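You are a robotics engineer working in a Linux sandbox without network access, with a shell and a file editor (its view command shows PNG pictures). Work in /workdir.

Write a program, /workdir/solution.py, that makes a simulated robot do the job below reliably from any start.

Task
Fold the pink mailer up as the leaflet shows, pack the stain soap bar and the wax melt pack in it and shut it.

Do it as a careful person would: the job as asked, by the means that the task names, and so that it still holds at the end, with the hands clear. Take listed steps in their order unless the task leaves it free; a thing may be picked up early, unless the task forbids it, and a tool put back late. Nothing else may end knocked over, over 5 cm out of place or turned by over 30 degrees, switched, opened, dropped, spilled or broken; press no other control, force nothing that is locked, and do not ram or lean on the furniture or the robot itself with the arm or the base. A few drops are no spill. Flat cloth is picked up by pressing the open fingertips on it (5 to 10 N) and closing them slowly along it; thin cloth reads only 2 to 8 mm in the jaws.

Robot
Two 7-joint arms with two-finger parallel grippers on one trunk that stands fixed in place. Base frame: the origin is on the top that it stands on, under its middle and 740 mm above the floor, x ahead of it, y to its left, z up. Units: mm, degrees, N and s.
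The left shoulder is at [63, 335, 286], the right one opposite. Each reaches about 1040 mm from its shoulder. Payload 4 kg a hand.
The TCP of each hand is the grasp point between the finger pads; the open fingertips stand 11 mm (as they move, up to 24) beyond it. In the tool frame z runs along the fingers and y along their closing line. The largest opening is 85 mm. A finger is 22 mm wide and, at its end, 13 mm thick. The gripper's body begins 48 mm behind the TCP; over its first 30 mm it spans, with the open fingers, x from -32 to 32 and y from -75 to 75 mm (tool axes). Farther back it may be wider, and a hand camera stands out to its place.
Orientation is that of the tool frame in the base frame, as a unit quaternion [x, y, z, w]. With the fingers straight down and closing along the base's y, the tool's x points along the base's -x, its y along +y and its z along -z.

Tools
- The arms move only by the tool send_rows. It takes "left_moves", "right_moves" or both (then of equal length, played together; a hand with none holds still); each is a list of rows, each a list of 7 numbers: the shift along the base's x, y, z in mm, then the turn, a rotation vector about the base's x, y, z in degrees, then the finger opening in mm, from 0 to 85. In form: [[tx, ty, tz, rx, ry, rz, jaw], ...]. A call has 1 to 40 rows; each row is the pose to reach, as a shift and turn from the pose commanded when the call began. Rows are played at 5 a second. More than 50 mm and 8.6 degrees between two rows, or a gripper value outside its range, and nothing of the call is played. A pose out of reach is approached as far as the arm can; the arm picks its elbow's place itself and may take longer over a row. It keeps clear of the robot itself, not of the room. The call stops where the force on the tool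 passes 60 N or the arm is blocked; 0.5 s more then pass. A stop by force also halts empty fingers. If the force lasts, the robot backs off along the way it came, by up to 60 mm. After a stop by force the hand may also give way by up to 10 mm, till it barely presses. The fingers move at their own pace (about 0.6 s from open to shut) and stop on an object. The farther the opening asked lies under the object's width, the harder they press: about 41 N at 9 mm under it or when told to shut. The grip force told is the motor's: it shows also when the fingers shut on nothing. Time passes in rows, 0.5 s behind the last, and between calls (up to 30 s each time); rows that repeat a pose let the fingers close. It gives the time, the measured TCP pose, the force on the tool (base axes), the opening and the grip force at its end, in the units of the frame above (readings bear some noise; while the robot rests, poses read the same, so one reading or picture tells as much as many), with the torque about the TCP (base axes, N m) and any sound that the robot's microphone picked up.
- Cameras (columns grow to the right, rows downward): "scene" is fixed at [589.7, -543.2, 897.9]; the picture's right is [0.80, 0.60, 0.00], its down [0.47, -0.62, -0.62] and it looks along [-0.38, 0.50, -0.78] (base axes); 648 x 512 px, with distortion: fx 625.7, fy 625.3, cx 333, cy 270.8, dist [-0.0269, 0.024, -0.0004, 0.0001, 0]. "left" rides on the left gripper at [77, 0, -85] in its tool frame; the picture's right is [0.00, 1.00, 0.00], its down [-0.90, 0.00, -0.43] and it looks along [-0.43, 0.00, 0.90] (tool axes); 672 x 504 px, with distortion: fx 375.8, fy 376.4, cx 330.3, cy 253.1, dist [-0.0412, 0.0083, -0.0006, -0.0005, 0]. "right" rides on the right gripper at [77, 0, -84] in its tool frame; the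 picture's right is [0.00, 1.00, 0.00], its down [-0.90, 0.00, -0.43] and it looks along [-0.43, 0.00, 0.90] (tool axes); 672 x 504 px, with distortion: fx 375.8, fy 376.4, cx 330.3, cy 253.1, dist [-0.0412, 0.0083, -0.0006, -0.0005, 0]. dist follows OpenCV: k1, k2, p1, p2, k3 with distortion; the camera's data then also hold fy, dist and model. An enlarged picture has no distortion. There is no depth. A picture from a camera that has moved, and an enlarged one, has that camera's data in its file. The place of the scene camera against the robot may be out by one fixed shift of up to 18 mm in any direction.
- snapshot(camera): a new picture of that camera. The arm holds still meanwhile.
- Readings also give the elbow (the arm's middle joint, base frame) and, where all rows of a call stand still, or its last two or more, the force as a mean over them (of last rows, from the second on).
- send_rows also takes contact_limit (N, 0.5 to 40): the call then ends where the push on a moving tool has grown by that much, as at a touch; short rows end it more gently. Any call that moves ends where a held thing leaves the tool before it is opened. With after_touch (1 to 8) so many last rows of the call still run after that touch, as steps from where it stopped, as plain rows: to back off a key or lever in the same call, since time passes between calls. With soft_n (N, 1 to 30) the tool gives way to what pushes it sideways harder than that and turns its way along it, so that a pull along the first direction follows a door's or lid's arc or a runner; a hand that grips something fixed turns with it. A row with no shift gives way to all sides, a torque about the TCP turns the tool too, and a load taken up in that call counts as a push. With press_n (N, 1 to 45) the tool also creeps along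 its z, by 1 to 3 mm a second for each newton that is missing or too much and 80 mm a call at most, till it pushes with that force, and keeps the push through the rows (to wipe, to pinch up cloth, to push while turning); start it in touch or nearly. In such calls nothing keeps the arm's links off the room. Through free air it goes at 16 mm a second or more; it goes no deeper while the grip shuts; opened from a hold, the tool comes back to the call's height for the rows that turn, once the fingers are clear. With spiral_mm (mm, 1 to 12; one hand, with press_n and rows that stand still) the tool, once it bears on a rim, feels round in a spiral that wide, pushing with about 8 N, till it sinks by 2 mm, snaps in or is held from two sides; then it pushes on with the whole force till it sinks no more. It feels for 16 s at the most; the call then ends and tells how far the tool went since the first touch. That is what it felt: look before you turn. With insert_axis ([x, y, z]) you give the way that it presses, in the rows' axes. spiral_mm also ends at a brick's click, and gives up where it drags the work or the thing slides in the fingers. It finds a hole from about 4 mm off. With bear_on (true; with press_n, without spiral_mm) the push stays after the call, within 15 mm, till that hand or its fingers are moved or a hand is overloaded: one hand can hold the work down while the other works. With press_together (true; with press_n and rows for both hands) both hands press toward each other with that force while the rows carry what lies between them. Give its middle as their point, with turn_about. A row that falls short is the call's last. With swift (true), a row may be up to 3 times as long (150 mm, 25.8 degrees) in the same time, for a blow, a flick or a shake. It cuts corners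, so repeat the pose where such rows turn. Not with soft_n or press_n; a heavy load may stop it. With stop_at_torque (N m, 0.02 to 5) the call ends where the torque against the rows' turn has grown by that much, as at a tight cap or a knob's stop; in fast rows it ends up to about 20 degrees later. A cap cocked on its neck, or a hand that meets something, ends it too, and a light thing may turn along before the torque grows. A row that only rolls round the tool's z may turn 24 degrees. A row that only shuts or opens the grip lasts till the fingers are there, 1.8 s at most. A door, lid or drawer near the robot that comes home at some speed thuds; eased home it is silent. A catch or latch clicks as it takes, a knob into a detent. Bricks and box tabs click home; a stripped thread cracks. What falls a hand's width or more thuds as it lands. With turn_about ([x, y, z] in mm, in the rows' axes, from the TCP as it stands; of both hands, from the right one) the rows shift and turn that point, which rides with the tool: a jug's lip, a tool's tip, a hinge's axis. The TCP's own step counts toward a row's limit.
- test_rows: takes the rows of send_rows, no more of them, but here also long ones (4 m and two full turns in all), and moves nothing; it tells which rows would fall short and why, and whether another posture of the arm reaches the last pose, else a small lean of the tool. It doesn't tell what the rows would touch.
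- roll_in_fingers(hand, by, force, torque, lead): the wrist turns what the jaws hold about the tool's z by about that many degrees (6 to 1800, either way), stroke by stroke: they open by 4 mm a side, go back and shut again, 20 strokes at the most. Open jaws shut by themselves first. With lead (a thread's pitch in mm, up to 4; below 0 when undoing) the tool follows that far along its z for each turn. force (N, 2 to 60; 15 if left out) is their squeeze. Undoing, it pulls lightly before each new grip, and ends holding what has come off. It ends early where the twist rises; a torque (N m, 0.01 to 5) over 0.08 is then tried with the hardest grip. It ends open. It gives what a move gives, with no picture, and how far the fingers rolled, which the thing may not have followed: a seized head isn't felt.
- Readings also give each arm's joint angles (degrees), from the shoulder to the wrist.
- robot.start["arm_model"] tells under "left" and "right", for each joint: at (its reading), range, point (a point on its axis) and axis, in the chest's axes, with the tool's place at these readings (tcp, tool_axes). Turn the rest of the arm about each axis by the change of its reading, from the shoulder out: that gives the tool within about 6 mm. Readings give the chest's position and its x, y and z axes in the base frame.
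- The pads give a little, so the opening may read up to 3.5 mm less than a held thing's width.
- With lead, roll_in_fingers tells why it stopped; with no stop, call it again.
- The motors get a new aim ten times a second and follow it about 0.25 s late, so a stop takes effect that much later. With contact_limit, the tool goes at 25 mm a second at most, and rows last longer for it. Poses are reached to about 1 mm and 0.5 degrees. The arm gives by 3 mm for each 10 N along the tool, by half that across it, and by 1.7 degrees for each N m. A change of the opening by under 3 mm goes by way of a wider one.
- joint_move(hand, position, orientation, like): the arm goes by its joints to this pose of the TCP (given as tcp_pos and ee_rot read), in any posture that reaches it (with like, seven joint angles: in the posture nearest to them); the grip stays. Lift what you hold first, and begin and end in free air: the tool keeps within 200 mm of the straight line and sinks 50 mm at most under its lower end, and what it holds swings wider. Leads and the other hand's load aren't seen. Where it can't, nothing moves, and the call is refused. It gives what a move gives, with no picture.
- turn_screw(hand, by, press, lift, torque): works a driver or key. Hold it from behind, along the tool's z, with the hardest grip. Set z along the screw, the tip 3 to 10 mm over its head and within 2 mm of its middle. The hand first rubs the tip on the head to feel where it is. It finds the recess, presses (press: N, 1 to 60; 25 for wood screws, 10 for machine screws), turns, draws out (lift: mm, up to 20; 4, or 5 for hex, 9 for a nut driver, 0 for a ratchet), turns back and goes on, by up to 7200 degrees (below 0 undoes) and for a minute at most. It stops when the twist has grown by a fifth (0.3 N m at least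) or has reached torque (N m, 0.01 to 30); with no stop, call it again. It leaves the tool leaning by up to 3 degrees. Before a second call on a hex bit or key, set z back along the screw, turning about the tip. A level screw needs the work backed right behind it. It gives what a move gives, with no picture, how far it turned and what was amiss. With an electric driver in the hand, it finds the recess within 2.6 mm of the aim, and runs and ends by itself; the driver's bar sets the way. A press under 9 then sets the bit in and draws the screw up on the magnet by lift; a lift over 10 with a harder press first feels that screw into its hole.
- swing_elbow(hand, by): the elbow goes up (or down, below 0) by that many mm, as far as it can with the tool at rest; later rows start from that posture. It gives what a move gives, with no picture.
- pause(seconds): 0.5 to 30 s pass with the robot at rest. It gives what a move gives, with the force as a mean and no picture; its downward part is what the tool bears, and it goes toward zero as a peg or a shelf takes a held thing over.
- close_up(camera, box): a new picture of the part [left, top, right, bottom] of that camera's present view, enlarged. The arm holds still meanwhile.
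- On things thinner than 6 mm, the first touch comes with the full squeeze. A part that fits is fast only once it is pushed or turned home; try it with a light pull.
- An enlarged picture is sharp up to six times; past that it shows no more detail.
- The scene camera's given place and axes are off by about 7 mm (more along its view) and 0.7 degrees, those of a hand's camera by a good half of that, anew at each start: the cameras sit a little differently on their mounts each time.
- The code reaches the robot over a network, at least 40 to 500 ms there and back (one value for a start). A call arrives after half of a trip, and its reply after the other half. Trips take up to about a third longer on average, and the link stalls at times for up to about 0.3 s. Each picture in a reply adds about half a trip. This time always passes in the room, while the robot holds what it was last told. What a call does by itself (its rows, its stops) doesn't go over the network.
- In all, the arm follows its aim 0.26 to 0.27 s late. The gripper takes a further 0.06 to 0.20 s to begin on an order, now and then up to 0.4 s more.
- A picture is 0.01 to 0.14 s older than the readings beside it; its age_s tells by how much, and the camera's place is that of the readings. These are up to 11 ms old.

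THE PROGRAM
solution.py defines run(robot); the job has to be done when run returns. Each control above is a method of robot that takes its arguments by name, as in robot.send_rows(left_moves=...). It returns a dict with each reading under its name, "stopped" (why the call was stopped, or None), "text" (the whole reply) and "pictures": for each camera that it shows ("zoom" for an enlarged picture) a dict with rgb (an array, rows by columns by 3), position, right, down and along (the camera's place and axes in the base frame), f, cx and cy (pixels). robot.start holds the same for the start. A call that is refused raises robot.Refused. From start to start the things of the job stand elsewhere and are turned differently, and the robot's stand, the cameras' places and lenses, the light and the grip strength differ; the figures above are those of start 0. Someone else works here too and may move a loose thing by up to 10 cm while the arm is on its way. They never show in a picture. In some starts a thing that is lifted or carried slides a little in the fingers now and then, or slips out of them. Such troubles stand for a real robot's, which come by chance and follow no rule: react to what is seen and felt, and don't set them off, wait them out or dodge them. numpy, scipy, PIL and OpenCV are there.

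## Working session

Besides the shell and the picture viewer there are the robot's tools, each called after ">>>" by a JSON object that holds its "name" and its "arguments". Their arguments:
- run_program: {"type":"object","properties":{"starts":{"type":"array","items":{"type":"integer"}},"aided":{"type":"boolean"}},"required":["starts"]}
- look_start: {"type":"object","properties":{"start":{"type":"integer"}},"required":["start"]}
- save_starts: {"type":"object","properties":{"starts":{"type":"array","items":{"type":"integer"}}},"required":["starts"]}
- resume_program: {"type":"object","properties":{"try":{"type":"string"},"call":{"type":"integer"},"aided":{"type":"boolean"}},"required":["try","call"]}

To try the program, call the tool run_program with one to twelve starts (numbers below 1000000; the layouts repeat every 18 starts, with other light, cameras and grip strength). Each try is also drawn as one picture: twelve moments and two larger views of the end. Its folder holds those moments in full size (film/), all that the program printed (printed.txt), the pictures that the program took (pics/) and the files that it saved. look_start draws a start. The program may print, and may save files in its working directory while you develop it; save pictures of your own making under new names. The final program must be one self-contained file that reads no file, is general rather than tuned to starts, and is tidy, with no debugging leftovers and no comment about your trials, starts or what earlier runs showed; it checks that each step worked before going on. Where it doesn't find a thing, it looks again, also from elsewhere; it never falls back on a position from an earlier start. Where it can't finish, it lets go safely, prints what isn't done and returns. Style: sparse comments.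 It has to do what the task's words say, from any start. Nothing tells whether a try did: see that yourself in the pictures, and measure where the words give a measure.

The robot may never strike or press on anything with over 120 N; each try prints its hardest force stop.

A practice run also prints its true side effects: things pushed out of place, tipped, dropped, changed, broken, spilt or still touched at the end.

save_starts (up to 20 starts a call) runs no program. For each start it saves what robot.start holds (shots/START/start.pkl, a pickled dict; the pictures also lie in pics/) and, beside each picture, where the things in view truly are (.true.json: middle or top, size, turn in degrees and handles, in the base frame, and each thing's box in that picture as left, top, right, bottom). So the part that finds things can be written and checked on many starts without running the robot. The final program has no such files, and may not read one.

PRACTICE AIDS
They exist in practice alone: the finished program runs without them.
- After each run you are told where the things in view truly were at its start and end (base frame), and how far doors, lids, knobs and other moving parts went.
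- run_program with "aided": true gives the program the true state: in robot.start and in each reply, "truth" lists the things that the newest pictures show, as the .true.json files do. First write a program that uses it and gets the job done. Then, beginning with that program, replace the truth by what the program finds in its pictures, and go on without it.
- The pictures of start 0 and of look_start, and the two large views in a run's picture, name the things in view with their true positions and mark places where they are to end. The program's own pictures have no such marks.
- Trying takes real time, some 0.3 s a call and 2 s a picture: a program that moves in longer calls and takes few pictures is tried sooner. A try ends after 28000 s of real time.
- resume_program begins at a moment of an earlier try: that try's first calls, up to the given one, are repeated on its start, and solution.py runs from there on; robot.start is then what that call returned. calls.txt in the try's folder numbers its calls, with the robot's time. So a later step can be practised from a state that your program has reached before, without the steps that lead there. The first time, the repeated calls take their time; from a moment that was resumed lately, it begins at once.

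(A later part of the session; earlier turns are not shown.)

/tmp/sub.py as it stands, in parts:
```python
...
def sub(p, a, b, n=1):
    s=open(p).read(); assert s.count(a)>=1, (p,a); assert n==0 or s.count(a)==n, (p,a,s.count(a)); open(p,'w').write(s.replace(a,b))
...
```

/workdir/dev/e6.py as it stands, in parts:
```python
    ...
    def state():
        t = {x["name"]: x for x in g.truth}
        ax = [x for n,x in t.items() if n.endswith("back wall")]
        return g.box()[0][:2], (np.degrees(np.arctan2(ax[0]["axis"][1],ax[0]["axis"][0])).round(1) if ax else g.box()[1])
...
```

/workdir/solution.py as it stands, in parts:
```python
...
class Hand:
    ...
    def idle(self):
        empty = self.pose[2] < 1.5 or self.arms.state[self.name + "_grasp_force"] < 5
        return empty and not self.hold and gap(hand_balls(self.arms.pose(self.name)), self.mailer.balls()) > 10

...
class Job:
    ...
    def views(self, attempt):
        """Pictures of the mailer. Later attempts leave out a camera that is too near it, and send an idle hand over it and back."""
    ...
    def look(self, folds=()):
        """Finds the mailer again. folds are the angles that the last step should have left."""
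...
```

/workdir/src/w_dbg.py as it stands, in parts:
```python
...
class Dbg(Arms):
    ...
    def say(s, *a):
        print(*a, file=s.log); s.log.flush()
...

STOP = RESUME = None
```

```bash
cd /workdir && sed -n 96,128p src/w_dbg.py | cut -c1-180
```

```text
        pickle.dump(d, open(f"state_{s.arms.calls:03d}.pkl", "wb"))
    def survey(s):
        if not RESUME: return super().survey()
        d = RESUME; s.planner.room = Room.__new__(Room); s.planner.room.edge, s.planner.room.field = np.float32(d["edge"]), np.float32(d["field"])
        for t, st in zip((s.mailer, *s.goods), d["states"]): t.state = st
        named = dict(zip(HANDS, s.hands)); s.stations, s.swept, s.eyes.mounts, s.arms.aim = d["stations"], d["swept"], d["mounts"], d["aim"]
        s.carrier, s.creased = d["carrier"] and (named[d["carrier"][0]], d["carrier"][1]), {named[h] for h in d["creased"]}
        for h, (hold, strain) in zip(s.hands, d["holds"]): h.hold, h.strain = hold and globals()[hold], strain
    def skipping(s):
        s.count += 1
        return RESUME and s.count < RESUME["count"]
    def leader(s, step, place=None):
        if s.depth or place is not None: return super().leader(step, place)
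        h = s.hands[RESUME["leaders"][len(s.leaders)]] if RESUME and len(s.leaders) < len(RESUME["leaders"]) else super().leader(step)
        s.leaders = s.leaders + [s.hands.index(h)]; return h
    def plan(s):
        if RESUME: return
        r = s.planner.room; pickle.dump((r.edge, np.float16(r.field), [t.state for t in (s.mailer, *s.goods)], s.arms.aim), open("room.pkl", "wb"))
        t = time.process_time(); super().plan()
        s.say("PLAN cpu", round(t), round(time.process_time() - t), {k: (v.round().tolist(), round(float(s.station_cost(k)([v])[0]))) for k, v in s.stations.items()})
    def let_go(s, **k):
        s.say("LETGO", s.arms.calls, traceback.format_exc().strip().split("Failed: ")[-1][:100], re.findall(r", in (\w+)", traceback.format_exc())[2:]); super().let_go(**k)
    def fold(s, step, folds, slack, *args):
        def logged(*a):
            s.say("######", step.__name__, [getattr(h, 'name', h) for h in a], s.arms.calls); s.keep(); step(*a)
        if not s.skipping(): s.depth = 1; super().fold(logged, folds, slack, *args); s.depth = 0; s.ended(step)
    def handle(s, step, good):
        def logged(g):
            s.say("######", step.__name__, g.name, s.arms.calls); s.keep(); step(g)
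        if not s.skipping(): s.depth = 1; super().handle(logged, good); s.depth = 0; s.ended(step)
    def ended(s, step):
        if step.__name__ == STOP: raise KeyboardInterrupt
```

```bash
cd /workdir && cat > /tmp/e1.py <<'E'
exec(open('/workdir/dev/sub.py').read())
sub(W,'''    def let_go(s, **k):''','''    def look(s, *a):
        r = super().look(*a); s.looks = getattr(s, "looks", 0) + 1
        if EXERCISE and s.looks % 7 == int(s.mailer.state[0]) % 7:
            s.say("VIEWS", s.arms.calls, [h.name for h in s.hands if h.idle()]); s.views(2 + s.looks % 2)
        return r
    def let_go(s, **k):''')
sub(W,"STOP = RESUME = None","STOP = RESUME = None\nEXERCISE = True")
E
python3 /tmp/e1.py && ./b.sh a b c d e w && python3 -c "import ast;ast.parse(open('/workdir/solution.py').read())" && grep -n "^class\|^Job\|^Arms\|^Eyes" src/w_dbg.py
```

```text
10:class Dbg(Arms):
56:Arms, _Job = Dbg, Job
71:class Job(_Job):
```

>>> {"name": "run_program", "arguments": {"starts": [125,143,145,151,110,111,112,113,132], "aided": true}}

```text
start 125: the program ran to its end; ended at 1184 s after 695 calls; force stops 0; side effects: none; picture: runs/092_start125/film.png
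truly, at the start (base frame, mm): pink mailer middle [56.0, -164.0, 2.0], turned -89.0 degrees; stain soap bar middle [229.0, -372.0, 10.0], turned 148.0 degrees; pink mailer inside top [60.0, -164.0, 3.0], turned -89.0 degrees; wax melt pack middle [190.0, 110.0, 10.0], turned 89.0 degrees; leaflet middle [528.0, -122.0, 133.0], turned -97.0 degrees; pink mailer tuck flap middle [321.0, -158.0, 2.0], turned to -0.0 degrees (shut 90.0, open 0.0); pink mailer left lid wing middle [234.0, -50.0, 2.0], turned to 0.0 degrees (shut 90.0, open 0.0); pink mailer lid middle [235.0, -160.0, 2.0], turned to -0.0 degrees (shut 90.0, open 0.0); pink mailer right lid wing middle [238.0, -270.0, 2.0], turned to 0.0 degrees (shut 90.0, open 0.0); pink mailer left back ear middle [143.0, -41.0, 2.0], turned to 0.0 degrees (shut 90.0, open 0.0); pink mailer back wall middle [147.0, -162.0, 2.0], turned to -0.0 degrees (shut 90.0, open 0.0)
truly, at the end (base frame, mm): pink mailer middle [277.0, 45.0, 2.0], turned 93.0 degrees; pink mailer left wall top middle [283.0, -50.0, 64.0], turned to 94.1 degrees (shut 90.0, open 0.0); pink mailer right wall top middle [272.0, 141.0, 64.0], turned to 93.7 degrees (shut 90.0, open 0.0); pink mailer left outer wall middle [283.0, -53.0, 33.0], turned to 89.6 degrees (shut 90.0, open 0.0); pink mailer left front ear middle [316.0, -48.0, 32.0], turned to 89.5 degrees (shut 90.0, open 0.0); pink mailer right front ear middle [305.0, 142.0, 32.0], turned to 89.5 degrees (shut 90.0, open 0.0); pink mailer left lid wing middle [282.0, -42.0, 39.0], turned to 89.0 degrees (shut 90.0, open 0.0); pink mailer left inner wall middle [282.0, -46.0, 33.0], turned to 85.3 degrees (shut 90.0, open 0.0); pink mailer right outer wall middle [272.0, 144.0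, 33.0], turned to 89.6 degrees (shut 90.0, open 0.0); pink mailer right lid wing middle [272.0, 133.0, 39.0], turned to 89.0 degrees (shut 90.0, open 0.0); pink mailer right inner wall middle [272.0, 137.0, 33.0], turned to 85.7 degrees (shut 90.0, open 0.0); leaflet middle [528.0, -122.0, 133.0], turned -97.0 degrees; pink mailer lid middle [277.0, 45.0, 62.0], turned to 91.1 degrees (shut 90.0, open 0.0); pink mailer front wall middle [337.0, 49.0, 33.0], turned to 89.1 degrees (shut 90.0, open 0.0); pink mailer tuck flap middle [334.0, 49.0, 32.0], turned to 88.5 degrees (shut 90.0, open 0.0); pink mailer back wall middle [219.0, 42.0, 33.0], turned to 91.2 degrees (shut 90.0, open 0.0)
truly, parts that move: pink mailer tuck flap turns from 90 (shut) to 0 (open) degrees: -0 at the start, -0 to 114.7 on the way, 88.5 at the end; pink mailer left lid wing turns from 90 (shut) to 0 (open) degrees: 0 at the start, 0 to 103.1 on the way, 89 at the end; pink mailer lid turns from 90 (shut) to 0 (open) degrees: -0 at the start, -17.7 to 91.1 on the way, 91.1 at the end; pink mailer right lid wing turns from 90 (shut) to 0 (open) degrees: 0 at the start, 0 to 103.7 on the way, 89 at the end; pink mailer left back ear turns from 90 (shut) to 0 (open) degrees: 0 at the start, -9.8 to 172 on the way, 89.5 at the end; pink mailer back wall turns from 90 (shut) to 0 (open) degrees: -0 at the start, -0 to 142.2 on the way, 91.2 at the end; pink mailer left outer wall turns from 90 (shut) to 0 (open) degrees: -0 at the start, -1.1 to 90.5 on the way, 89.6 at the end; pink mailer left wall top turns from 90 (shut) to 0 (open) degrees: 0 at the start, -3.6 to 99 on the way, 94.1 at the end
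DONE 695 1183 cpu 210

start 143: the program ran to its end; ended at 1334 s after 707 calls; force stops 1, the hardest at 60 N; side effects: none; picture: runs/092_start143/film.png
truly, at the start (base frame, mm): pink mailer middle [56.0, -164.0, 2.0], turned -89.0 degrees; stain soap bar middle [229.0, -372.0, 10.0], turned 148.0 degrees; pink mailer inside top [60.0, -164.0, 3.0], turned -89.0 degrees; wax melt pack middle [190.0, 110.0, 10.0], turned 89.0 degrees; leaflet middle [528.0, -122.0, 133.0], turned -97.0 degrees; pink mailer left lid wing middle [234.0, -50.0, 2.0], turned to 0.0 degrees (shut 90.0, open 0.0); pink mailer tuck flap middle [321.0, -158.0, 2.0], turned to -0.0 degrees (shut 90.0, open 0.0); pink mailer lid middle [235.0, -160.0, 2.0], turned to -0.0 degrees (shut 90.0, open 0.0); pink mailer left back ear middle [143.0, -41.0, 2.0], turned to 0.0 degrees (shut 90.0, open 0.0); pink mailer back wall middle [147.0, -162.0, 2.0], turned to -0.0 degrees (shut 90.0, open 0.0); pink mailer right lid wing middle [238.0, -270.0, 2.0], turned to 0.0 degrees (shut 90.0, open 0.0); pink mailer left outer wall middle [53.0, -34.0, 2.0], turned to -0.0 degrees (shut 90.0, open 0.0); pink mailer left inner wall middle [52.0, 35.0, 2.0], turned to 0.0 degrees (shut 90.0, open 0.0)
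truly, at the end (base frame, mm): pink mailer left wall top middle [289.0, -78.0, 64.0], turned to 93.5 degrees (shut 90.0, open 0.0); pink mailer right wall top middle [282.0, 112.0, 64.0], turned to 93.5 degrees (shut 90.0, open 0.0); pink mailer left outer wall middle [289.0, -81.0, 33.0], turned to 89.6 degrees (shut 90.0, open 0.0); pink mailer left front ear middle [322.0, -77.0, 32.0], turned to 89.5 degrees (shut 90.0, open 0.0); pink mailer right front ear middle [315.0, 113.0, 32.0], turned to 89.5 degrees (shut 90.0, open 0.0); pink mailer left lid wing middle [288.0, -70.0, 39.0], turned to 89.0 degrees (shut 90.0, open 0.0); pink mailer right outer wall middle [282.0, 116.0, 33.0], turned to 89.6 degrees (shut 90.0, open 0.0); pink mailer left inner wall middle [289.0, -74.0, 33.0], turned to 85.9 degrees (shut 90.0, open 0.0); pink mailer right lid wing middle [282.0, 104.0, 39.0], turned to 89.0 degrees (shut 90.0, open 0.0); pink mailer right inner wall middle [282.0, 108.0, 33.0], turned to 85.8 degrees (shut 90.0, open 0.0); leaflet middle [528.0, -122.0, 133.0], turned -97.0 degrees; pink mailer lid middle [285.0, 17.0, 62.0], turned to 91.1 degrees (shut 90.0, open 0.0); pink mailer front wall middle [345.0, 19.0, 33.0], turned to 89.1 degrees (shut 90.0, open 0.0); pink mailer tuck flap middle [342.0, 19.0, 32.0], turned to 88.5 degrees (shut 90.0, open 0.0); pink mailer back wall middle [227.0, 15.0, 33.0], turned to 91.2 degrees (shut 90.0, open 0.0); pen pot middle [580.0, 400.0, 49.0], turned -82.0 degrees
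truly, parts that move: pink mailer left lid wing turns from 90 (shut) to 0 (open) degrees: 0 at the start, 0 to 103.8 on the way, 89 at the end; pink mailer tuck flap turns from 90 (shut) to 0 (open) degrees: -0 at the start, -0 to 111.7 on the way, 88.5 at the end; pink mailer lid turns from 90 (shut) to 0 (open) degrees: -0 at the start, -19 to 91.1 on the way, 91.1 at the end; pink mailer left back ear turns from 90 (shut) to 0 (open) degrees: 0 at the start, -10.4 to 172 on the way, 89.5 at the end; pink mailer back wall turns from 90 (shut) to 0 (open) degrees: -0 at the start, -0.1 to 142.2 on the way, 91.2 at the end; pink mailer right lid wing turns from 90 (shut) to 0 (open) degrees: 0 at the start, -0.1 to 104.4 on the way, 89 at the end; pink mailer left outer wall turns from 90 (shut) to 0 (open) degrees: -0 at the start, -0.1 to 90.5 on the way, 89.6 at the end; pink mailer left inner wall turns from 90 (shut) to 0 (open) degrees: 0 at the start, -0.1 to 110.1 on the way, 85.9 at the end
DONE 706 1333 cpu 240

start 145: the program ran to its end; ended at 1089 s after 630 calls; force stops 0; side effects: none; picture: runs/092_start145/film.png
truly, at the start (base frame, mm): pink mailer middle [183.0, -58.0, 2.0], turned -138.0 degrees; stain soap bar middle [220.0, -491.0, 10.0], turned 170.0 degrees; pink mailer inside top [185.0, -61.0, 3.0], turned -138.0 degrees; wax melt pack middle [11.0, 214.0, 10.0], turned -128.0 degrees; leaflet middle [537.0, -120.0, 133.0], turned -95.0 degrees; pink mailer left lid wing middle [385.0, -119.0, 2.0], turned to 0.0 degrees (shut 90.0, open 0.0); pink mailer left back ear middle [333.0, -44.0, 2.0], turned to 0.0 degrees (shut 90.0, open 0.0); pink mailer lid middle [302.0, -192.0, 2.0], turned to -0.0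 degrees (shut 90.0, open 0.0); pink mailer left inner wall middle [332.0, 75.0, 2.0], turned to 0.0 degrees (shut 90.0, open 0.0); pink mailer left wall top middle [306.0, 52.0, 2.0], turned to 0.0 degrees (shut 90.0, open 0.0); pink mailer tuck flap middle [359.0, -256.0, 2.0], turned to -0.0 degrees (shut 90.0, open 0.0); pink mailer left outer wall middle [280.0, 29.0, 2.0], turned to -0.0 degrees (shut 90.0, open 0.0); pink mailer back wall middle [243.0, -126.0, 2.0], turned to -0.0 degrees (shut 90.0, open 0.0); pink mailer left front ear middle [214.0, 89.0, 2.0], turned to -0.0 degrees (shut 90.0, open 0.0); pink mailer right lid wing middle [220.0, -266.0, 2.0], turned to 0.0 degrees (shut 90.0, open 0.0)
truly, at the end (base frame, mm): pink mailer middle [289.0, 80.0, 2.0], turned 94.0 degrees; pink mailer left wall top middle [295.0, -15.0, 64.0], turned to 93.6 degrees (shut 90.0, open 0.0); pink mailer right wall top middle [283.0, 175.0, 64.0], turned to 93.3 degrees (shut 90.0, open 0.0); pink mailer left outer wall middle [296.0, -19.0, 33.0], turned to 89.6 degrees (shut 90.0, open 0.0); pink mailer left front ear middle [329.0, -13.0, 32.0], turned to 89.5 degrees (shut 90.0, open 0.0); pink mailer right front ear middle [316.0, 177.0, 32.0], turned to 89.5 degrees (shut 90.0, open 0.0); pink mailer left lid wing middle [294.0, -8.0, 39.0], turned to 89.0 degrees (shut 90.0, open 0.0); pink mailer right outer wall middle [283.0, 178.0, 33.0], turned to 89.6 degrees (shut 90.0, open 0.0); pink mailer left inner wall middle [295.0, -12.0, 33.0], turned to 85.8 degrees (shut 90.0, open 0.0); pink mailer right lid wing middle [283.0, 167.0, 39.0], turned to 89.0 degrees (shut 90.0, open 0.0); pink mailer right inner wall middle [284.0, 171.0, 33.0], turned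 to 86.1 degrees (shut 90.0, open 0.0); leaflet middle [539.0, -120.0, 133.0], turned -94.0 degrees; pink mailer lid middle [289.0, 80.0, 62.0], turned to 91.1 degrees (shut 90.0, open 0.0); pink mailer front wall middle [349.0, 83.0, 33.0], turned to 89.1 degrees (shut 90.0, open 0.0); pink mailer tuck flap middle [346.0, 83.0, 32.0], turned to 88.5 degrees (shut 90.0, open 0.0); pink mailer back wall middle [231.0, 76.0, 33.0], turned to 91.2 degrees (shut 90.0, open 0.0)
truly, parts that move: pink mailer left lid wing turns from 90 (shut) to 0 (open) degrees: 0 at the start, -0.3 to 103.3 on the way, 89 at the end; pink mailer left back ear turns from 90 (shut) to 0 (open) degrees: 0 at the start, -11 to 171.2 on the way, 89.5 at the end; pink mailer lid turns from 90 (shut) to 0 (open) degrees: -0 at the start, -15.7 to 91.1 on the way, 91.1 at the end; pink mailer left inner wall turns from 90 (shut) to 0 (open) degrees: 0 at the start, -7.6 to 110.6 on the way, 85.8 at the end; pink mailer left wall top turns from 90 (shut) to 0 (open) degrees: 0 at the start, -2.4 to 97.9 on the way, 93.6 at the end; pink mailer tuck flap turns from 90 (shut) to 0 (open) degrees: -0 at the start, -0.5 to 112.6 on the way, 88.5 at the end; pink mailer left outer wall turns from 90 (shut) to 0 (open) degrees: -0 at the start, -0.5 to 90.5 on the way, 89.6 at the end; pink mailer back wall turns from 90 (shut) to 0 (open) degrees: -0 at the start, -0 to 142.7 on the way, 91.2 at the end
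DONE 630 1088 cpu 179

start 151: the program ran to its end; ended at 1220 s after 755 calls; force stops 2, the hardest at 60 N; side effects: none; picture: runs/092_start151/film.png
truly, at the start (base frame, mm): pink mailer middle [45.0, 167.0, 2.0], turned -93.0 degrees; stain soap bar middle [143.0, -221.0, 10.0], turned -158.0 degrees; wax melt pack middle [239.0, 470.0, 10.0], turned -9.0 degrees; pink mailer right lid wing middle [220.0, 48.0, 2.0], turned to 0.0 degrees (shut 90.0, open 0.0); pink mailer tuck flap middle [310.0, 154.0, 2.0], turned to -0.0 degrees (shut 90.0, open 0.0); leaflet middle [435.0, 266.0, 133.0], turned -88.0 degrees; pink mailer lid middle [225.0, 158.0, 2.0], turned to -0.0 degrees (shut 90.0, open 0.0); pink mailer right back ear middle [128.0, 42.0, 2.0], turned to 0.0 degrees (shut 90.0, open 0.0); pen pot middle [530.0, 750.0, 49.0], turned -82.0 degrees; pink mailer back wall middle [136.0, 163.0, 2.0], turned to -0.0 degrees (shut 90.0, open 0.0); pink mailer left lid wing middle [231.0, 268.0, 2.0], turned to 0.0 degrees (shut 90.0, open 0.0); pink mailer right wall top middle [37.0, 2.0, 2.0], turned to 0.0 degrees (shut 90.0, open 0.0); pink mailer right outer wall middle [39.0, 37.0, 2.0], turned to -0.0 degrees (shut 90.0, open 0.0); pink mailer right inner wall middle [35.0, -32.0, 2.0], turned to 0.0 degrees (shut 90.0, open 0.0); pink mailer left back ear middle [141.0, 284.0, 2.0], turned to 0.0 degrees (shut 90.0, open 0.0)
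truly, at the end (base frame, mm): pink mailer right wall top middle [272.0, -118.0, 64.0], turned to 93.9 degrees (shut 90.0, open 0.0); pink mailer left wall top middle [305.0, -306.0, 64.0], turned to 93.9 degrees (shut 90.0, open 0.0); pink mailer left front ear middle [338.0, -300.0, 32.0], turned to 89.5 degrees (shut 90.0, open 0.0); pink mailer right front ear middle [305.0, -113.0, 32.0], turned to 89.5 degrees (shut 90.0, open 0.0); pink mailer right outer wall middle [272.0, -115.0, 33.0], turned to 89.6 degrees (shut 90.0, open 0.0); pink mailer left outer wall middle [306.0, -309.0, 33.0], turned to 89.6 degrees (shut 90.0, open 0.0); pink mailer right lid wing middle [273.0, -126.0, 39.0], turned to 89.0 degrees (shut 90.0, open 0.0); pink mailer left lid wing middle [303.0, -298.0, 39.0], turned to 89.0 degrees (shut 90.0, open 0.0); pink mailer right inner wall middle [273.0, -122.0, 33.0], turned to 85.5 degrees (shut 90.0, open 0.0); pink mailer left inner wall middle [304.0, -302.0, 33.0], turned to 85.4 degrees (shut 90.0, open 0.0); pink mailer lid middle [288.0, -212.0, 62.0], turned to 91.1 degrees (shut 90.0, open 0.0); pink mailer front wall middle [347.0, -202.0, 33.0], turned to 89.1 degrees (shut 90.0, open 0.0); pink mailer tuck flap middle [344.0, -202.0, 32.0], turned to 88.5 degrees (shut 90.0, open 0.0); pink mailer back wall middle [231.0, -222.0, 33.0], turned to 91.2 degrees (shut 90.0, open 0.0); leaflet middle [438.0, 266.0, 133.0], turned -88.0 degrees
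truly, parts that move: pink mailer right lid wing turns from 90 (shut) to 0 (open) degrees: 0 at the start, -0.2 to 103.5 on the way, 89 at the end; pink mailer tuck flap turns from 90 (shut) to 0 (open) degrees: -0 at the start, -0 to 113.9 on the way, 88.5 at the end; pink mailer lid turns from 90 (shut) to 0 (open) degrees: -0 at the start, -16 to 91.1 on the way, 91.1 at the end; pink mailer right back ear turns from 90 (shut) to 0 (open) degrees: 0 at the start, -9.6 to 130.7 on the way, 89.5 at the end; pink mailer back wall turns from 90 (shut) to 0 (open) degrees: -0 at the start, -0.1 to 142.1 on the way, 91.2 at the end; pink mailer left lid wing turns from 90 (shut) to 0 (open) degrees: 0 at the start, 0 to 104 on the way, 89 at the end; pink mailer right wall top turns from 90 (shut) to 0 (open) degrees: 0 at the start, -3.5 to 96.5 on the way, 93.9 at the end; pink mailer right outer wall turns from 90 (shut) to 0 (open) degrees: -0 at the start, -0.3 to 90.4 on the way, 89.6 at the end
DONE 754 1220 cpu 237

start 110: the program ran to its end; ended at 896 s after 551 calls; force stops 0; side effects: none; picture: runs/092_start110/film.png
truly, at the start (base frame, mm): pink mailer middle [246.0, 224.0, 2.0], turned 102.0 degrees; stain soap bar middle [81.0, 579.0, 10.0], turned 163.0 degrees; pink mailer inside top [242.0, 223.0, 3.0], turned 102.0 degrees; wax melt pack middle [122.0, -31.0, 10.0], turned -111.0 degrees; pink mailer left inner wall middle [286.0, 29.0, 2.0], turned to 0.0 degrees (shut 90.0, open 0.0); pink mailer left front ear middle [357.0, 123.0, 2.0], turned to -0.0 degrees (shut 90.0, open 0.0); pink mailer left wall top middle [279.0, 63.0, 2.0], turned to 0.0 degrees (shut 90.0, open 0.0); pink mailer left outer wall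 middle [272.0, 97.0, 2.0], turned to -0.0 degrees (shut 90.0, open 0.0); pink mailer left back ear middle [183.0, 88.0, 2.0], turned to 0.0 degrees (shut 90.0, open 0.0); pink mailer front wall middle [334.0, 242.0, 2.0], turned to 0.0 degrees (shut 90.0, open 0.0); pink mailer back wall middle [157.0, 206.0, 2.0], turned to -0.0 degrees (shut 90.0, open 0.0); pink mailer left lid wing middle [91.0, 80.0, 2.0], turned to 0.0 degrees (shut 90.0, open 0.0); pink mailer right front ear middle [309.0, 361.0, 2.0], turned to -0.0 degrees (shut 90.0, open 0.0); pink mailer lid middle [70.0, 188.0, 2.0], turned to -0.0 degrees (shut 90.0, open 0.0); pink mailer right outer wall middle [220.0, 352.0, 2.0], turned to -0.0 degrees (shut 90.0, open 0.0)
truly, at the end (base frame, mm): pink mailer left wall top middle [307.0, -116.0, 64.0], turned to 94.0 degrees (shut 90.0, open 0.0); pink mailer right wall top middle [298.0, 74.0, 64.0], turned to 93.9 degrees (shut 90.0, open 0.0); pink mailer left front ear middle [340.0, -115.0, 32.0], turned to 89.5 degrees (shut 90.0, open 0.0); pink mailer left outer wall middle [307.0, -120.0, 33.0], turned to 89.6 degrees (shut 90.0, open 0.0); pink mailer right front ear middle [331.0, 75.0, 32.0], turned to 89.5 degrees (shut 90.0, open 0.0); pink mailer left lid wing middle [306.0, -109.0, 39.0], turned to 89.0 degrees (shut 90.0, open 0.0); pink mailer right outer wall middle [298.0, 77.0, 33.0], turned to 89.6 degrees (shut 90.0, open 0.0); pink mailer left inner wall middle [307.0, -113.0, 33.0], turned to 85.3 degrees (shut 90.0, open 0.0); pink mailer right lid wing middle [298.0, 66.0, 39.0], turned to 89.0 degrees (shut 90.0, open 0.0); pink mailer right inner wall middle [298.0, 70.0, 33.0], turned to 85.4 degrees (shut 90.0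, open 0.0); pink mailer lid middle [302.0, -21.0, 62.0], turned to 91.1 degrees (shut 90.0, open 0.0); pink mailer front wall middle [362.0, -18.0, 33.0], turned to 89.1 degrees (shut 90.0, open 0.0); pink mailer tuck flap middle [359.0, -19.0, 32.0], turned to 88.5 degrees (shut 90.0, open 0.0); pink mailer back wall middle [244.0, -24.0, 33.0], turned to 91.2 degrees (shut 90.0, open 0.0)
truly, parts that move: pink mailer left inner wall turns from 90 (shut) to 0 (open) degrees: 0 at the start, 0 to 110.8 on the way, 85.3 at the end; pink mailer left front ear turns from 90 (shut) to 0 (open) degrees: -0 at the start, -8 to 172 on the way, 89.5 at the end; pink mailer left wall top turns from 90 (shut) to 0 (open) degrees: 0 at the start, -3.7 to 96.4 on the way, 94 at the end; pink mailer left outer wall turns from 90 (shut) to 0 (open) degrees: -0 at the start, -0.3 to 90.4 on the way, 89.6 at the end; pink mailer left back ear turns from 90 (shut) to 0 (open) degrees: 0 at the start, -11.5 to 172 on the way, 89.5 at the end; pink mailer front wall turns from 90 (shut) to 0 (open) degrees: 0 at the start, -1.6 to 142.1 on the way, 89.1 at the end; pink mailer back wall turns from 90 (shut) to 0 (open) degrees: -0 at the start, -0.8 to 143.1 on the way, 91.2 at the end; pink mailer left lid wing turns from 90 (shut) to 0 (open) degrees: 0 at the start, 0 to 103.5 on the way, 89 at the end
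DONE 550 896 cpu 122

start 111: the program ran to its end; ended at 897 s after 542 calls; force stops 0; side effects: none; picture: runs/092_start111/film.png
truly, at the start (base frame, mm): pink mailer middle [207.0, 242.0, 2.0], turned 71.0 degrees; stain soap bar middle [213.0, 535.0, 10.0], turned 166.0 degrees; pink mailer inside top [203.0, 243.0, 3.0], turned 71.0 degrees; wax melt pack middle [90.0, -93.0, 10.0], turned -126.0 degrees; pink mailer left front ear middle [253.0, 98.0, 2.0], turned to -0.0 degrees (shut 90.0, open 0.0); pink mailer right inner wall middle [271.0, 430.0, 2.0], turned to 0.0 degrees (shut 90.0, open 0.0); pink mailer right wall top middle [260.0, 398.0, 2.0], turned to 0.0 degrees (shut 90.0, open 0.0); pink mailer front wall middle [293.0, 213.0, 2.0], turned to 0.0 degrees (shut 90.0, open 0.0); pink mailer right front ear middle [330.0, 328.0, 2.0], turned to -0.0 degrees (shut 90.0, open 0.0); pink mailer left wall top middle [155.0, 85.0, 2.0], turned to 0.0 degrees (shut 90.0, open 0.0); pink mailer left outer wall middle [166.0, 118.0, 2.0], turned to -0.0 degrees (shut 90.0, open 0.0); pink mailer left inner wall middle [144.0, 53.0, 2.0], turned to 0.0 degrees (shut 90.0, open 0.0); pink mailer right outer wall middle [249.0, 365.0, 2.0], turned to -0.0 degrees (shut 90.0, open 0.0); pink mailer right back ear middle [161.0, 385.0, 2.0], turned to 0.0 degrees (shut 90.0, open 0.0); pink mailer left back ear middle [84.0, 155.0, 2.0], turned to 0.0 degrees (shut 90.0, open 0.0)
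truly, at the end (base frame, mm): pink mailer middle [306.0, -19.0, 2.0], turned 93.0 degrees; pink mailer right wall top middle [300.0, 76.0, 64.0], turned to 93.9 degrees (shut 90.0, open 0.0); pink mailer left wall top middle [312.0, -114.0, 64.0], turned to 94.2 degrees (shut 90.0, open 0.0); pink mailer right outer wall middle [300.0, 79.0, 33.0], turned to 89.6 degrees (shut 90.0, open 0.0); pink mailer right front ear middle [333.0, 78.0, 32.0], turned to 89.5 degrees (shut 90.0, open 0.0); pink mailer right lid wing middle [300.0, 68.0, 39.0], turned to 89.0 degrees (shut 90.0, open 0.0); pink mailer left outer wall middle [312.0, -117.0, 33.0], turned to 89.6 degrees (shut 90.0, open 0.0); pink mailer left front ear middle [345.0, -112.0, 32.0], turned to 89.5 degrees (shut 90.0, open 0.0); pink mailer left lid wing middle [311.0, -106.0, 39.0], turned to 89.0 degrees (shut 90.0, open 0.0); pink mailer right inner wall middle [300.0, 72.0, 33.0], turned to 85.4 degrees (shut 90.0, open 0.0); pink mailer left inner wall middle [311.0, -110.0, 33.0], turned to 85.1 degrees (shut 90.0, open 0.0); pink mailer lid middle [306.0, -19.0, 62.0], turned to 91.1 degrees (shut 90.0, open 0.0); pink mailer front wall middle [365.0, -16.0, 33.0], turned to 89.1 degrees (shut 90.0, open 0.0); pink mailer tuck flap middle [362.0, -16.0, 32.0], turned to 88.5 degrees (shut 90.0, open 0.0); pink mailer back wall middle [248.0, -23.0, 33.0], turned to 91.2 degrees (shut 90.0, open 0.0)
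truly, parts that move: pink mailer left front ear turns from 90 (shut) to 0 (open) degrees: -0 at the start, -8.4 to 172 on the way, 89.5 at the end; pink mailer right inner wall turns from 90 (shut) to 0 (open) degrees: 0 at the start, -6.8 to 110.3 on the way, 85.4 at the end; pink mailer right wall top turns from 90 (shut) to 0 (open) degrees: 0 at the start, -3.8 to 94.7 on the way, 93.9 at the end; pink mailer front wall turns from 90 (shut) to 0 (open) degrees: 0 at the start, -1.5 to 142.2 on the way, 89.1 at the end; pink mailer right front ear turns from 90 (shut) to 0 (open) degrees: -0 at the start, -8.4 to 132.2 on the way, 89.5 at the end; pink mailer left wall top turns from 90 (shut) to 0 (open) degrees: 0 at the start, -3.8 to 101.9 on the way, 94.2 at the end; pink mailer left outer wall turns from 90 (shut) to 0 (open) degrees: -0 at the start, -0.1 to 90.4 on the way, 89.6 at the end; pink mailer left inner wall turns from 90 (shut) to 0 (open) degrees: 0 at the start, -6.1 to 110.9 on the way, 85.1 at the end
DONE 542 896 cpu 123

start 112: the program ran to its end; ended at 933 s after 527 calls; force stops 0; side effects: none; picture: runs/092_start112/film.png
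truly, at the start (base frame, mm): pink mailer middle [209.0, 98.0, 2.0], turned 72.0 degrees; stain soap bar middle [224.0, 435.0, 10.0], turned 175.0 degrees; pink mailer inside top [205.0, 99.0, 3.0], turned 72.0 degrees; wax melt pack middle [269.0, -300.0, 10.0], turned -173.0 degrees; pink mailer left front ear middle [258.0, -44.0, 2.0], turned to -0.0 degrees (shut 90.0, open 0.0); pink mailer front wall middle [295.0, 71.0, 2.0], turned to 0.0 degrees (shut 90.0, open 0.0); pink mailer left outer wall middle [170.0, -26.0, 2.0], turned to -0.0 degrees (shut 90.0, open 0.0); pink mailer left wall top middle [159.0, -59.0, 2.0], turned to 0.0 degrees (shut 90.0, open 0.0); pink mailer right front ear middle [331.0, 187.0, 2.0], turned to -0.0 degrees (shut 90.0, open 0.0); pink mailer left inner wall middle [149.0, -92.0, 2.0], turned to 0.0 degrees (shut 90.0, open 0.0); pink mailer right inner wall middle [269.0, 288.0, 2.0], turned to 0.0 degrees (shut 90.0, open 0.0); pink mailer right wall top middle [259.0, 255.0, 2.0], turned to 0.0 degrees (shut 90.0, open 0.0); pink mailer right outer wall middle [248.0, 222.0, 2.0], turned to -0.0 degrees (shut 90.0, open 0.0); pink mailer left back ear middle [88.0, 9.0, 2.0], turned to 0.0 degrees (shut 90.0, open 0.0); pink mailer back wall middle [123.0, 125.0, 2.0], turned to -0.0 degrees (shut 90.0, open 0.0)
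truly, at the end (base frame, mm): pink mailer middle [300.0, -18.0, 2.0], turned 93.0 degrees; pink mailer left wall top middle [304.0, -113.0, 64.0], turned to 93.5 degrees (shut 90.0, open 0.0); pink mailer right wall top middle [295.0, 77.0, 64.0], turned to 94.3 degrees (shut 90.0, open 0.0); pink mailer left front ear middle [337.0, -112.0, 32.0], turned to 89.5 degrees (shut 90.0, open 0.0); pink mailer left outer wall middle [304.0, -117.0, 33.0], turned to 89.6 degrees (shut 90.0, open 0.0); pink mailer right front ear middle [328.0, 78.0, 32.0], turned to 89.5 degrees (shut 90.0, open 0.0); pink mailer left lid wing middle [303.0, -106.0, 39.0], turned to 89.0 degrees (shut 90.0, open 0.0); pink mailer right outer wall middle [295.0, 80.0, 33.0], turned to 89.6 degrees (shut 90.0, open 0.0); pink mailer left inner wall middle [304.0, -110.0, 33.0], turned to 85.8 degrees (shut 90.0, open 0.0); pink mailer right lid wing middle [295.0, 69.0, 39.0], turned to 89.0 degrees (shut 90.0, open 0.0); pink mailer right inner wall middle [295.0, 73.0, 33.0], turned to 85.0 degrees (shut 90.0, open 0.0); pink mailer lid middle [299.0, -18.0, 62.0], turned to 91.1 degrees (shut 90.0, open 0.0); pink mailer front wall middle [359.0, -15.0, 33.0], turned to 89.1 degrees (shut 90.0, open 0.0); pink mailer tuck flap middle [356.0, -16.0, 32.0], turned to 88.5 degrees (shut 90.0, open 0.0); pink mailer back wall middle [241.0, -21.0, 33.0], turned to 91.2 degrees (shut 90.0, open 0.0)
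truly, parts that move: pink mailer left front ear turns from 90 (shut) to 0 (open) degrees: -0 at the start, -8.5 to 172 on the way, 89.5 at the end; pink mailer front wall turns from 90 (shut) to 0 (open) degrees: 0 at the start, -0.6 to 142.4 on the way, 89.1 at the end; pink mailer left outer wall turns from 90 (shut) to 0 (open) degrees: -0 at the start, -0.3 to 90.4 on the way, 89.6 at the end; pink mailer left wall top turns from 90 (shut) to 0 (open) degrees: 0 at the start, -3.6 to 95.8 on the way, 93.5 at the end; pink mailer right front ear turns from 90 (shut) to 0 (open) degrees: -0 at the start, -8.5 to 133.4 on the way, 89.5 at the end; pink mailer left inner wall turns from 90 (shut) to 0 (open) degrees: 0 at the start, 0 to 110.5 on the way, 85.8 at the end; pink mailer right inner wall turns from 90 (shut) to 0 (open) degrees: 0 at the start, 0 to 110.9 on the way, 85 at the end; pink mailer right wall top turns from 90 (shut) to 0 (open) degrees: 0 at the start, -3.7 to 100.2 on the way, 94.3 at the end
DONE 527 932 cpu 120

start 113: the program ran to its end; ended at 940 s after 588 calls; force stops 0; side effects: none; picture: runs/092_start113/film.png
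truly, at the start (base frame, mm): pink mailer middle [212.0, 4.0, 2.0], turned 62.0 degrees; stain soap bar middle [188.0, 330.0, 10.0], turned 162.0 degrees; pink mailer inside top [208.0, 6.0, 3.0], turned 62.0 degrees; wax melt pack middle [214.0, -266.0, 10.0], turned 76.0 degrees; pink mailer right inner wall middle [305.0, 180.0, 2.0], turned to 0.0 degrees (shut 90.0, open 0.0); pink mailer right wall top middle [289.0, 150.0, 2.0], turned to 0.0 degrees (shut 90.0, open 0.0); pink mailer right front ear middle [347.0, 70.0, 2.0], turned to -0.0 degrees (shut 90.0, open 0.0); pink mailer right outer wall middle [272.0, 119.0, 2.0], turned to -0.0 degrees (shut 90.0, open 0.0); pink mailer front wall middle [291.0, -38.0, 2.0], turned to 0.0 degrees (shut 90.0, open 0.0); pink mailer right back ear middle [190.0, 153.0, 2.0], turned to 0.0 degrees (shut 90.0, open 0.0); pink mailer left front ear middle [234.0, -145.0, 2.0], turned to -0.0 degrees (shut 90.0, open 0.0); pink mailer right lid wing middle [104.0, 186.0, 2.0], turned to 0.0 degrees (shut 90.0, open 0.0); pink mailer back wall middle [132.0, 47.0, 2.0], turned to -0.0 degrees (shut 90.0, open 0.0); pink mailer left outer wall middle [151.0, -111.0, 2.0], turned to -0.0 degrees (shut 90.0, open 0.0); pink mailer left wall top middle [135.0, -141.0, 2.0], turned to 0.0 degrees (shut 90.0, open 0.0)
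truly, at the end (base frame, mm): pink mailer left wall top middle [308.0, -115.0, 64.0], turned to 92.8 degrees (shut 90.0, open 0.0); pink mailer right wall top middle [295.0, 75.0, 64.0], turned to 93.8 degrees (shut 90.0, open 0.0); pink mailer left front ear middle [341.0, -112.0, 32.0], turned to 89.5 degrees (shut 90.0, open 0.0); pink mailer left outer wall middle [308.0, -118.0, 33.0], turned to 89.6 degrees (shut 90.0, open 0.0); pink mailer right front ear middle [328.0, 77.0, 32.0], turned to 89.5 degrees (shut 90.0, open 0.0); pink mailer left lid wing middle [307.0, -107.0, 39.0], turned to 89.0 degrees (shut 90.0, open 0.0); pink mailer left inner wall middle [307.0, -111.0, 33.0], turned to 86.5 degrees (shut 90.0, open 0.0); pink mailer right outer wall middle [295.0, 79.0, 33.0], turned to 89.6 degrees (shut 90.0, open 0.0); pink mailer right lid wing middle [295.0, 68.0, 39.0], turned to 89.0 degrees (shut 90.0, open 0.0); pink mailer right inner wall middle [296.0, 72.0, 33.0], turned to 85.6 degrees (shut 90.0, open 0.0); pink mailer lid middle [301.0, -20.0, 62.0], turned to 91.1 degrees (shut 90.0, open 0.0); pink mailer front wall middle [361.0, -16.0, 33.0], turned to 89.1 degrees (shut 90.0, open 0.0); pink mailer tuck flap middle [358.0, -16.0, 32.0], turned to 88.5 degrees (shut 90.0, open 0.0); pink mailer back wall middle [243.0, -23.0, 33.0], turned to 91.2 degrees (shut 90.0, open 0.0)
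truly, parts that move: pink mailer right inner wall turns from 90 (shut) to 0 (open) degrees: 0 at the start, -6.3 to 110 on the way, 85.6 at the end; pink mailer right wall top turns from 90 (shut) to 0 (open) degrees: 0 at the start, -3 to 96.9 on the way, 93.8 at the end; pink mailer right front ear turns from 90 (shut) to 0 (open) degrees: -0 at the start, -8.8 to 134.4 on the way, 89.5 at the end; pink mailer right outer wall turns from 90 (shut) to 0 (open) degrees: -0 at the start, -0.1 to 90.4 on the way, 89.6 at the end; pink mailer front wall turns from 90 (shut) to 0 (open) degrees: 0 at the start, -1.1 to 142.6 on the way, 89.1 at the end; pink mailer right back ear turns from 90 (shut) to 0 (open) degrees: 0 at the start, -12.2 to 132 on the way, 89.5 at the end; pink mailer left front ear turns from 90 (shut) to 0 (open) degrees: -0 at the start, -8.8 to 172 on the way, 89.5 at the end; pink mailer right lid wing turns from 90 (shut) to 0 (open) degrees: 0 at the start, 0 to 103.7 on the way, 89 at the end
DONE 587 939 cpu 126

start 132: the program ran to its end; ended at 806 s after 491 calls; force stops 2, the hardest at 64 N; side effects: none; picture: runs/092_start132/film.png
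truly, at the start (base frame, mm): pink mailer middle [258.0, -431.0, 2.0], turned -47.0 degrees; stain soap bar middle [497.0, -502.0, 10.0], turned 24.0 degrees; pink mailer inside top [261.0, -429.0, 3.0], turned -47.0 degrees; wax melt pack middle [120.0, -111.0, 10.0], turned 130.0 degrees; leaflet middle [583.0, -130.0, 133.0], turned -38.0 degrees; pink mailer right back ear middle [406.0, -459.0, 2.0], turned to 0.0 degrees (shut 90.0, open 0.0); pink mailer right outer wall middle [347.0, -526.0, 2.0], turned to -0.0 degrees (shut 90.0, open 0.0); pink mailer right wall top middle [371.0, -552.0, 2.0], turned to 0.0 degrees (shut 90.0, open 0.0); pink mailer right lid wing middle [465.0, -388.0, 2.0], turned to 0.0 degrees (shut 90.0, open 0.0); pink mailer right inner wall middle [395.0, -577.0, 2.0], turned to 0.0 degrees (shut 90.0, open 0.0); pink mailer back wall middle [324.0, -369.0, 2.0], turned to -0.0 degrees (shut 90.0, open 0.0); pink mailer lid middle [389.0, -308.0, 2.0], turned to -0.0 degrees (shut 90.0, open 0.0); pink mailer right front ear middle [276.0, -581.0, 2.0], turned to -0.0 degrees (shut 90.0, open 0.0); pink mailer tuck flap middle [451.0, -250.0, 2.0], turned to -0.0 degrees (shut 90.0, open 0.0); pink mailer front wall middle [192.0, -493.0, 2.0], turned to 0.0 degrees (shut 90.0, open 0.0); pink mailer left back ear middle [240.0, -282.0, 2.0], turned to 0.0 degrees (shut 90.0, open 0.0)
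truly, at the end (base frame, mm): pink mailer middle [397.0, -376.0, 2.0], turned 132.0 degrees; stain soap bar middle [5.0, -187.0, 10.0], turned -55.0 degrees; pink mailer inside top [394.0, -379.0, 3.0], turned 132.0 degrees; wax melt pack middle [94.0, 98.0, 10.0], turned -172.0 degrees; pink mailer right inner wall middle [323.0, -294.0, 71.0], turned to 64.7 degrees (shut 90.0, open 0.0); pink mailer right wall top middle [305.0, -273.0, 54.0], turned to 37.4 degrees (shut 90.0, open 0.0); pink mailer right lid wing middle [240.0, -369.0, 110.0], turned to 0.2 degrees (shut 90.0, open 0.0); pink mailer left front ear middle [510.0, -423.0, 38.0], turned to 53.0 degrees (shut 90.0, open 0.0); pink mailer right front ear middle [364.0, -266.0, 39.0], turned to 69.0 degrees (shut 90.0, open 0.0); pink mailer right back ear middle [289.0, -332.0, 39.0], turned to 67.8 degrees (shut 90.0, open 0.0); pink mailer right outer wall middle [318.0, -288.0, 26.0], turned to 51.0 degrees (shut 90.0, open 0.0); pink mailer left lid wing middle [387.0, -533.0, 110.0], turned to 0.2 degrees (shut 90.0, open 0.0); pink mailer left back ear middle [432.0, -494.0, 38.0], turned to 52.5 degrees (shut 90.0, open 0.0); pink mailer lid middle [314.0, -451.0, 109.0], turned to -0.4 degrees (shut 90.0, open 0.0); pink mailer front wall middle [450.0, -328.0, 30.0], turned to 65.9 degrees (shut 90.0, open 0.0); pink mailer left outer wall middle [484.0, -472.0, 2.0], turned to 0.0 degrees (shut 90.0, open 0.0)
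truly, parts that move: pink mailer right back ear turns from 90 (shut) to 0 (open) degrees: 0 at the start, -11.6 to 130.7 on the way, 67.8 at the end; pink mailer right outer wall turns from 90 (shut) to 0 (open) degrees: -0 at the start, -0.3 to 90.4 on the way, 51 at the end; pink mailer right wall top turns from 90 (shut) to 0 (open) degrees: 0 at the start, -3.3 to 94.7 on the way, 37.4 at the end; pink mailer right lid wing turns from 90 (shut) to 0 (open) degrees: 0 at the start, 0 to 0.4 on the way, 0.2 at the end; pink mailer right inner wall turns from 90 (shut) to 0 (open) degrees: 0 at the start, 0 to 111 on the way, 64.7 at the end; pink mailer back wall turns from 90 (shut) to 0 (open) degrees: -0 at the start, -0 to 143.2 on the way, 63.8 at the end; pink mailer lid turns from 90 (shut) to 0 (open) degrees: -0 at the start, -0.4 to 6.4 on the way, -0.4 at the end; pink mailer right front ear turns from 90 (shut) to 0 (open) degrees: -0 at the start, -9.6 to 133.2 on the way, 69 at the end
Not done from rolling the side walls on: the left hand was stopped (stopped in row 13 (left hand): the force on the tool passed its limit at 64 N (the readings are from after the stop); the commanded pose is now the measured one).
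```

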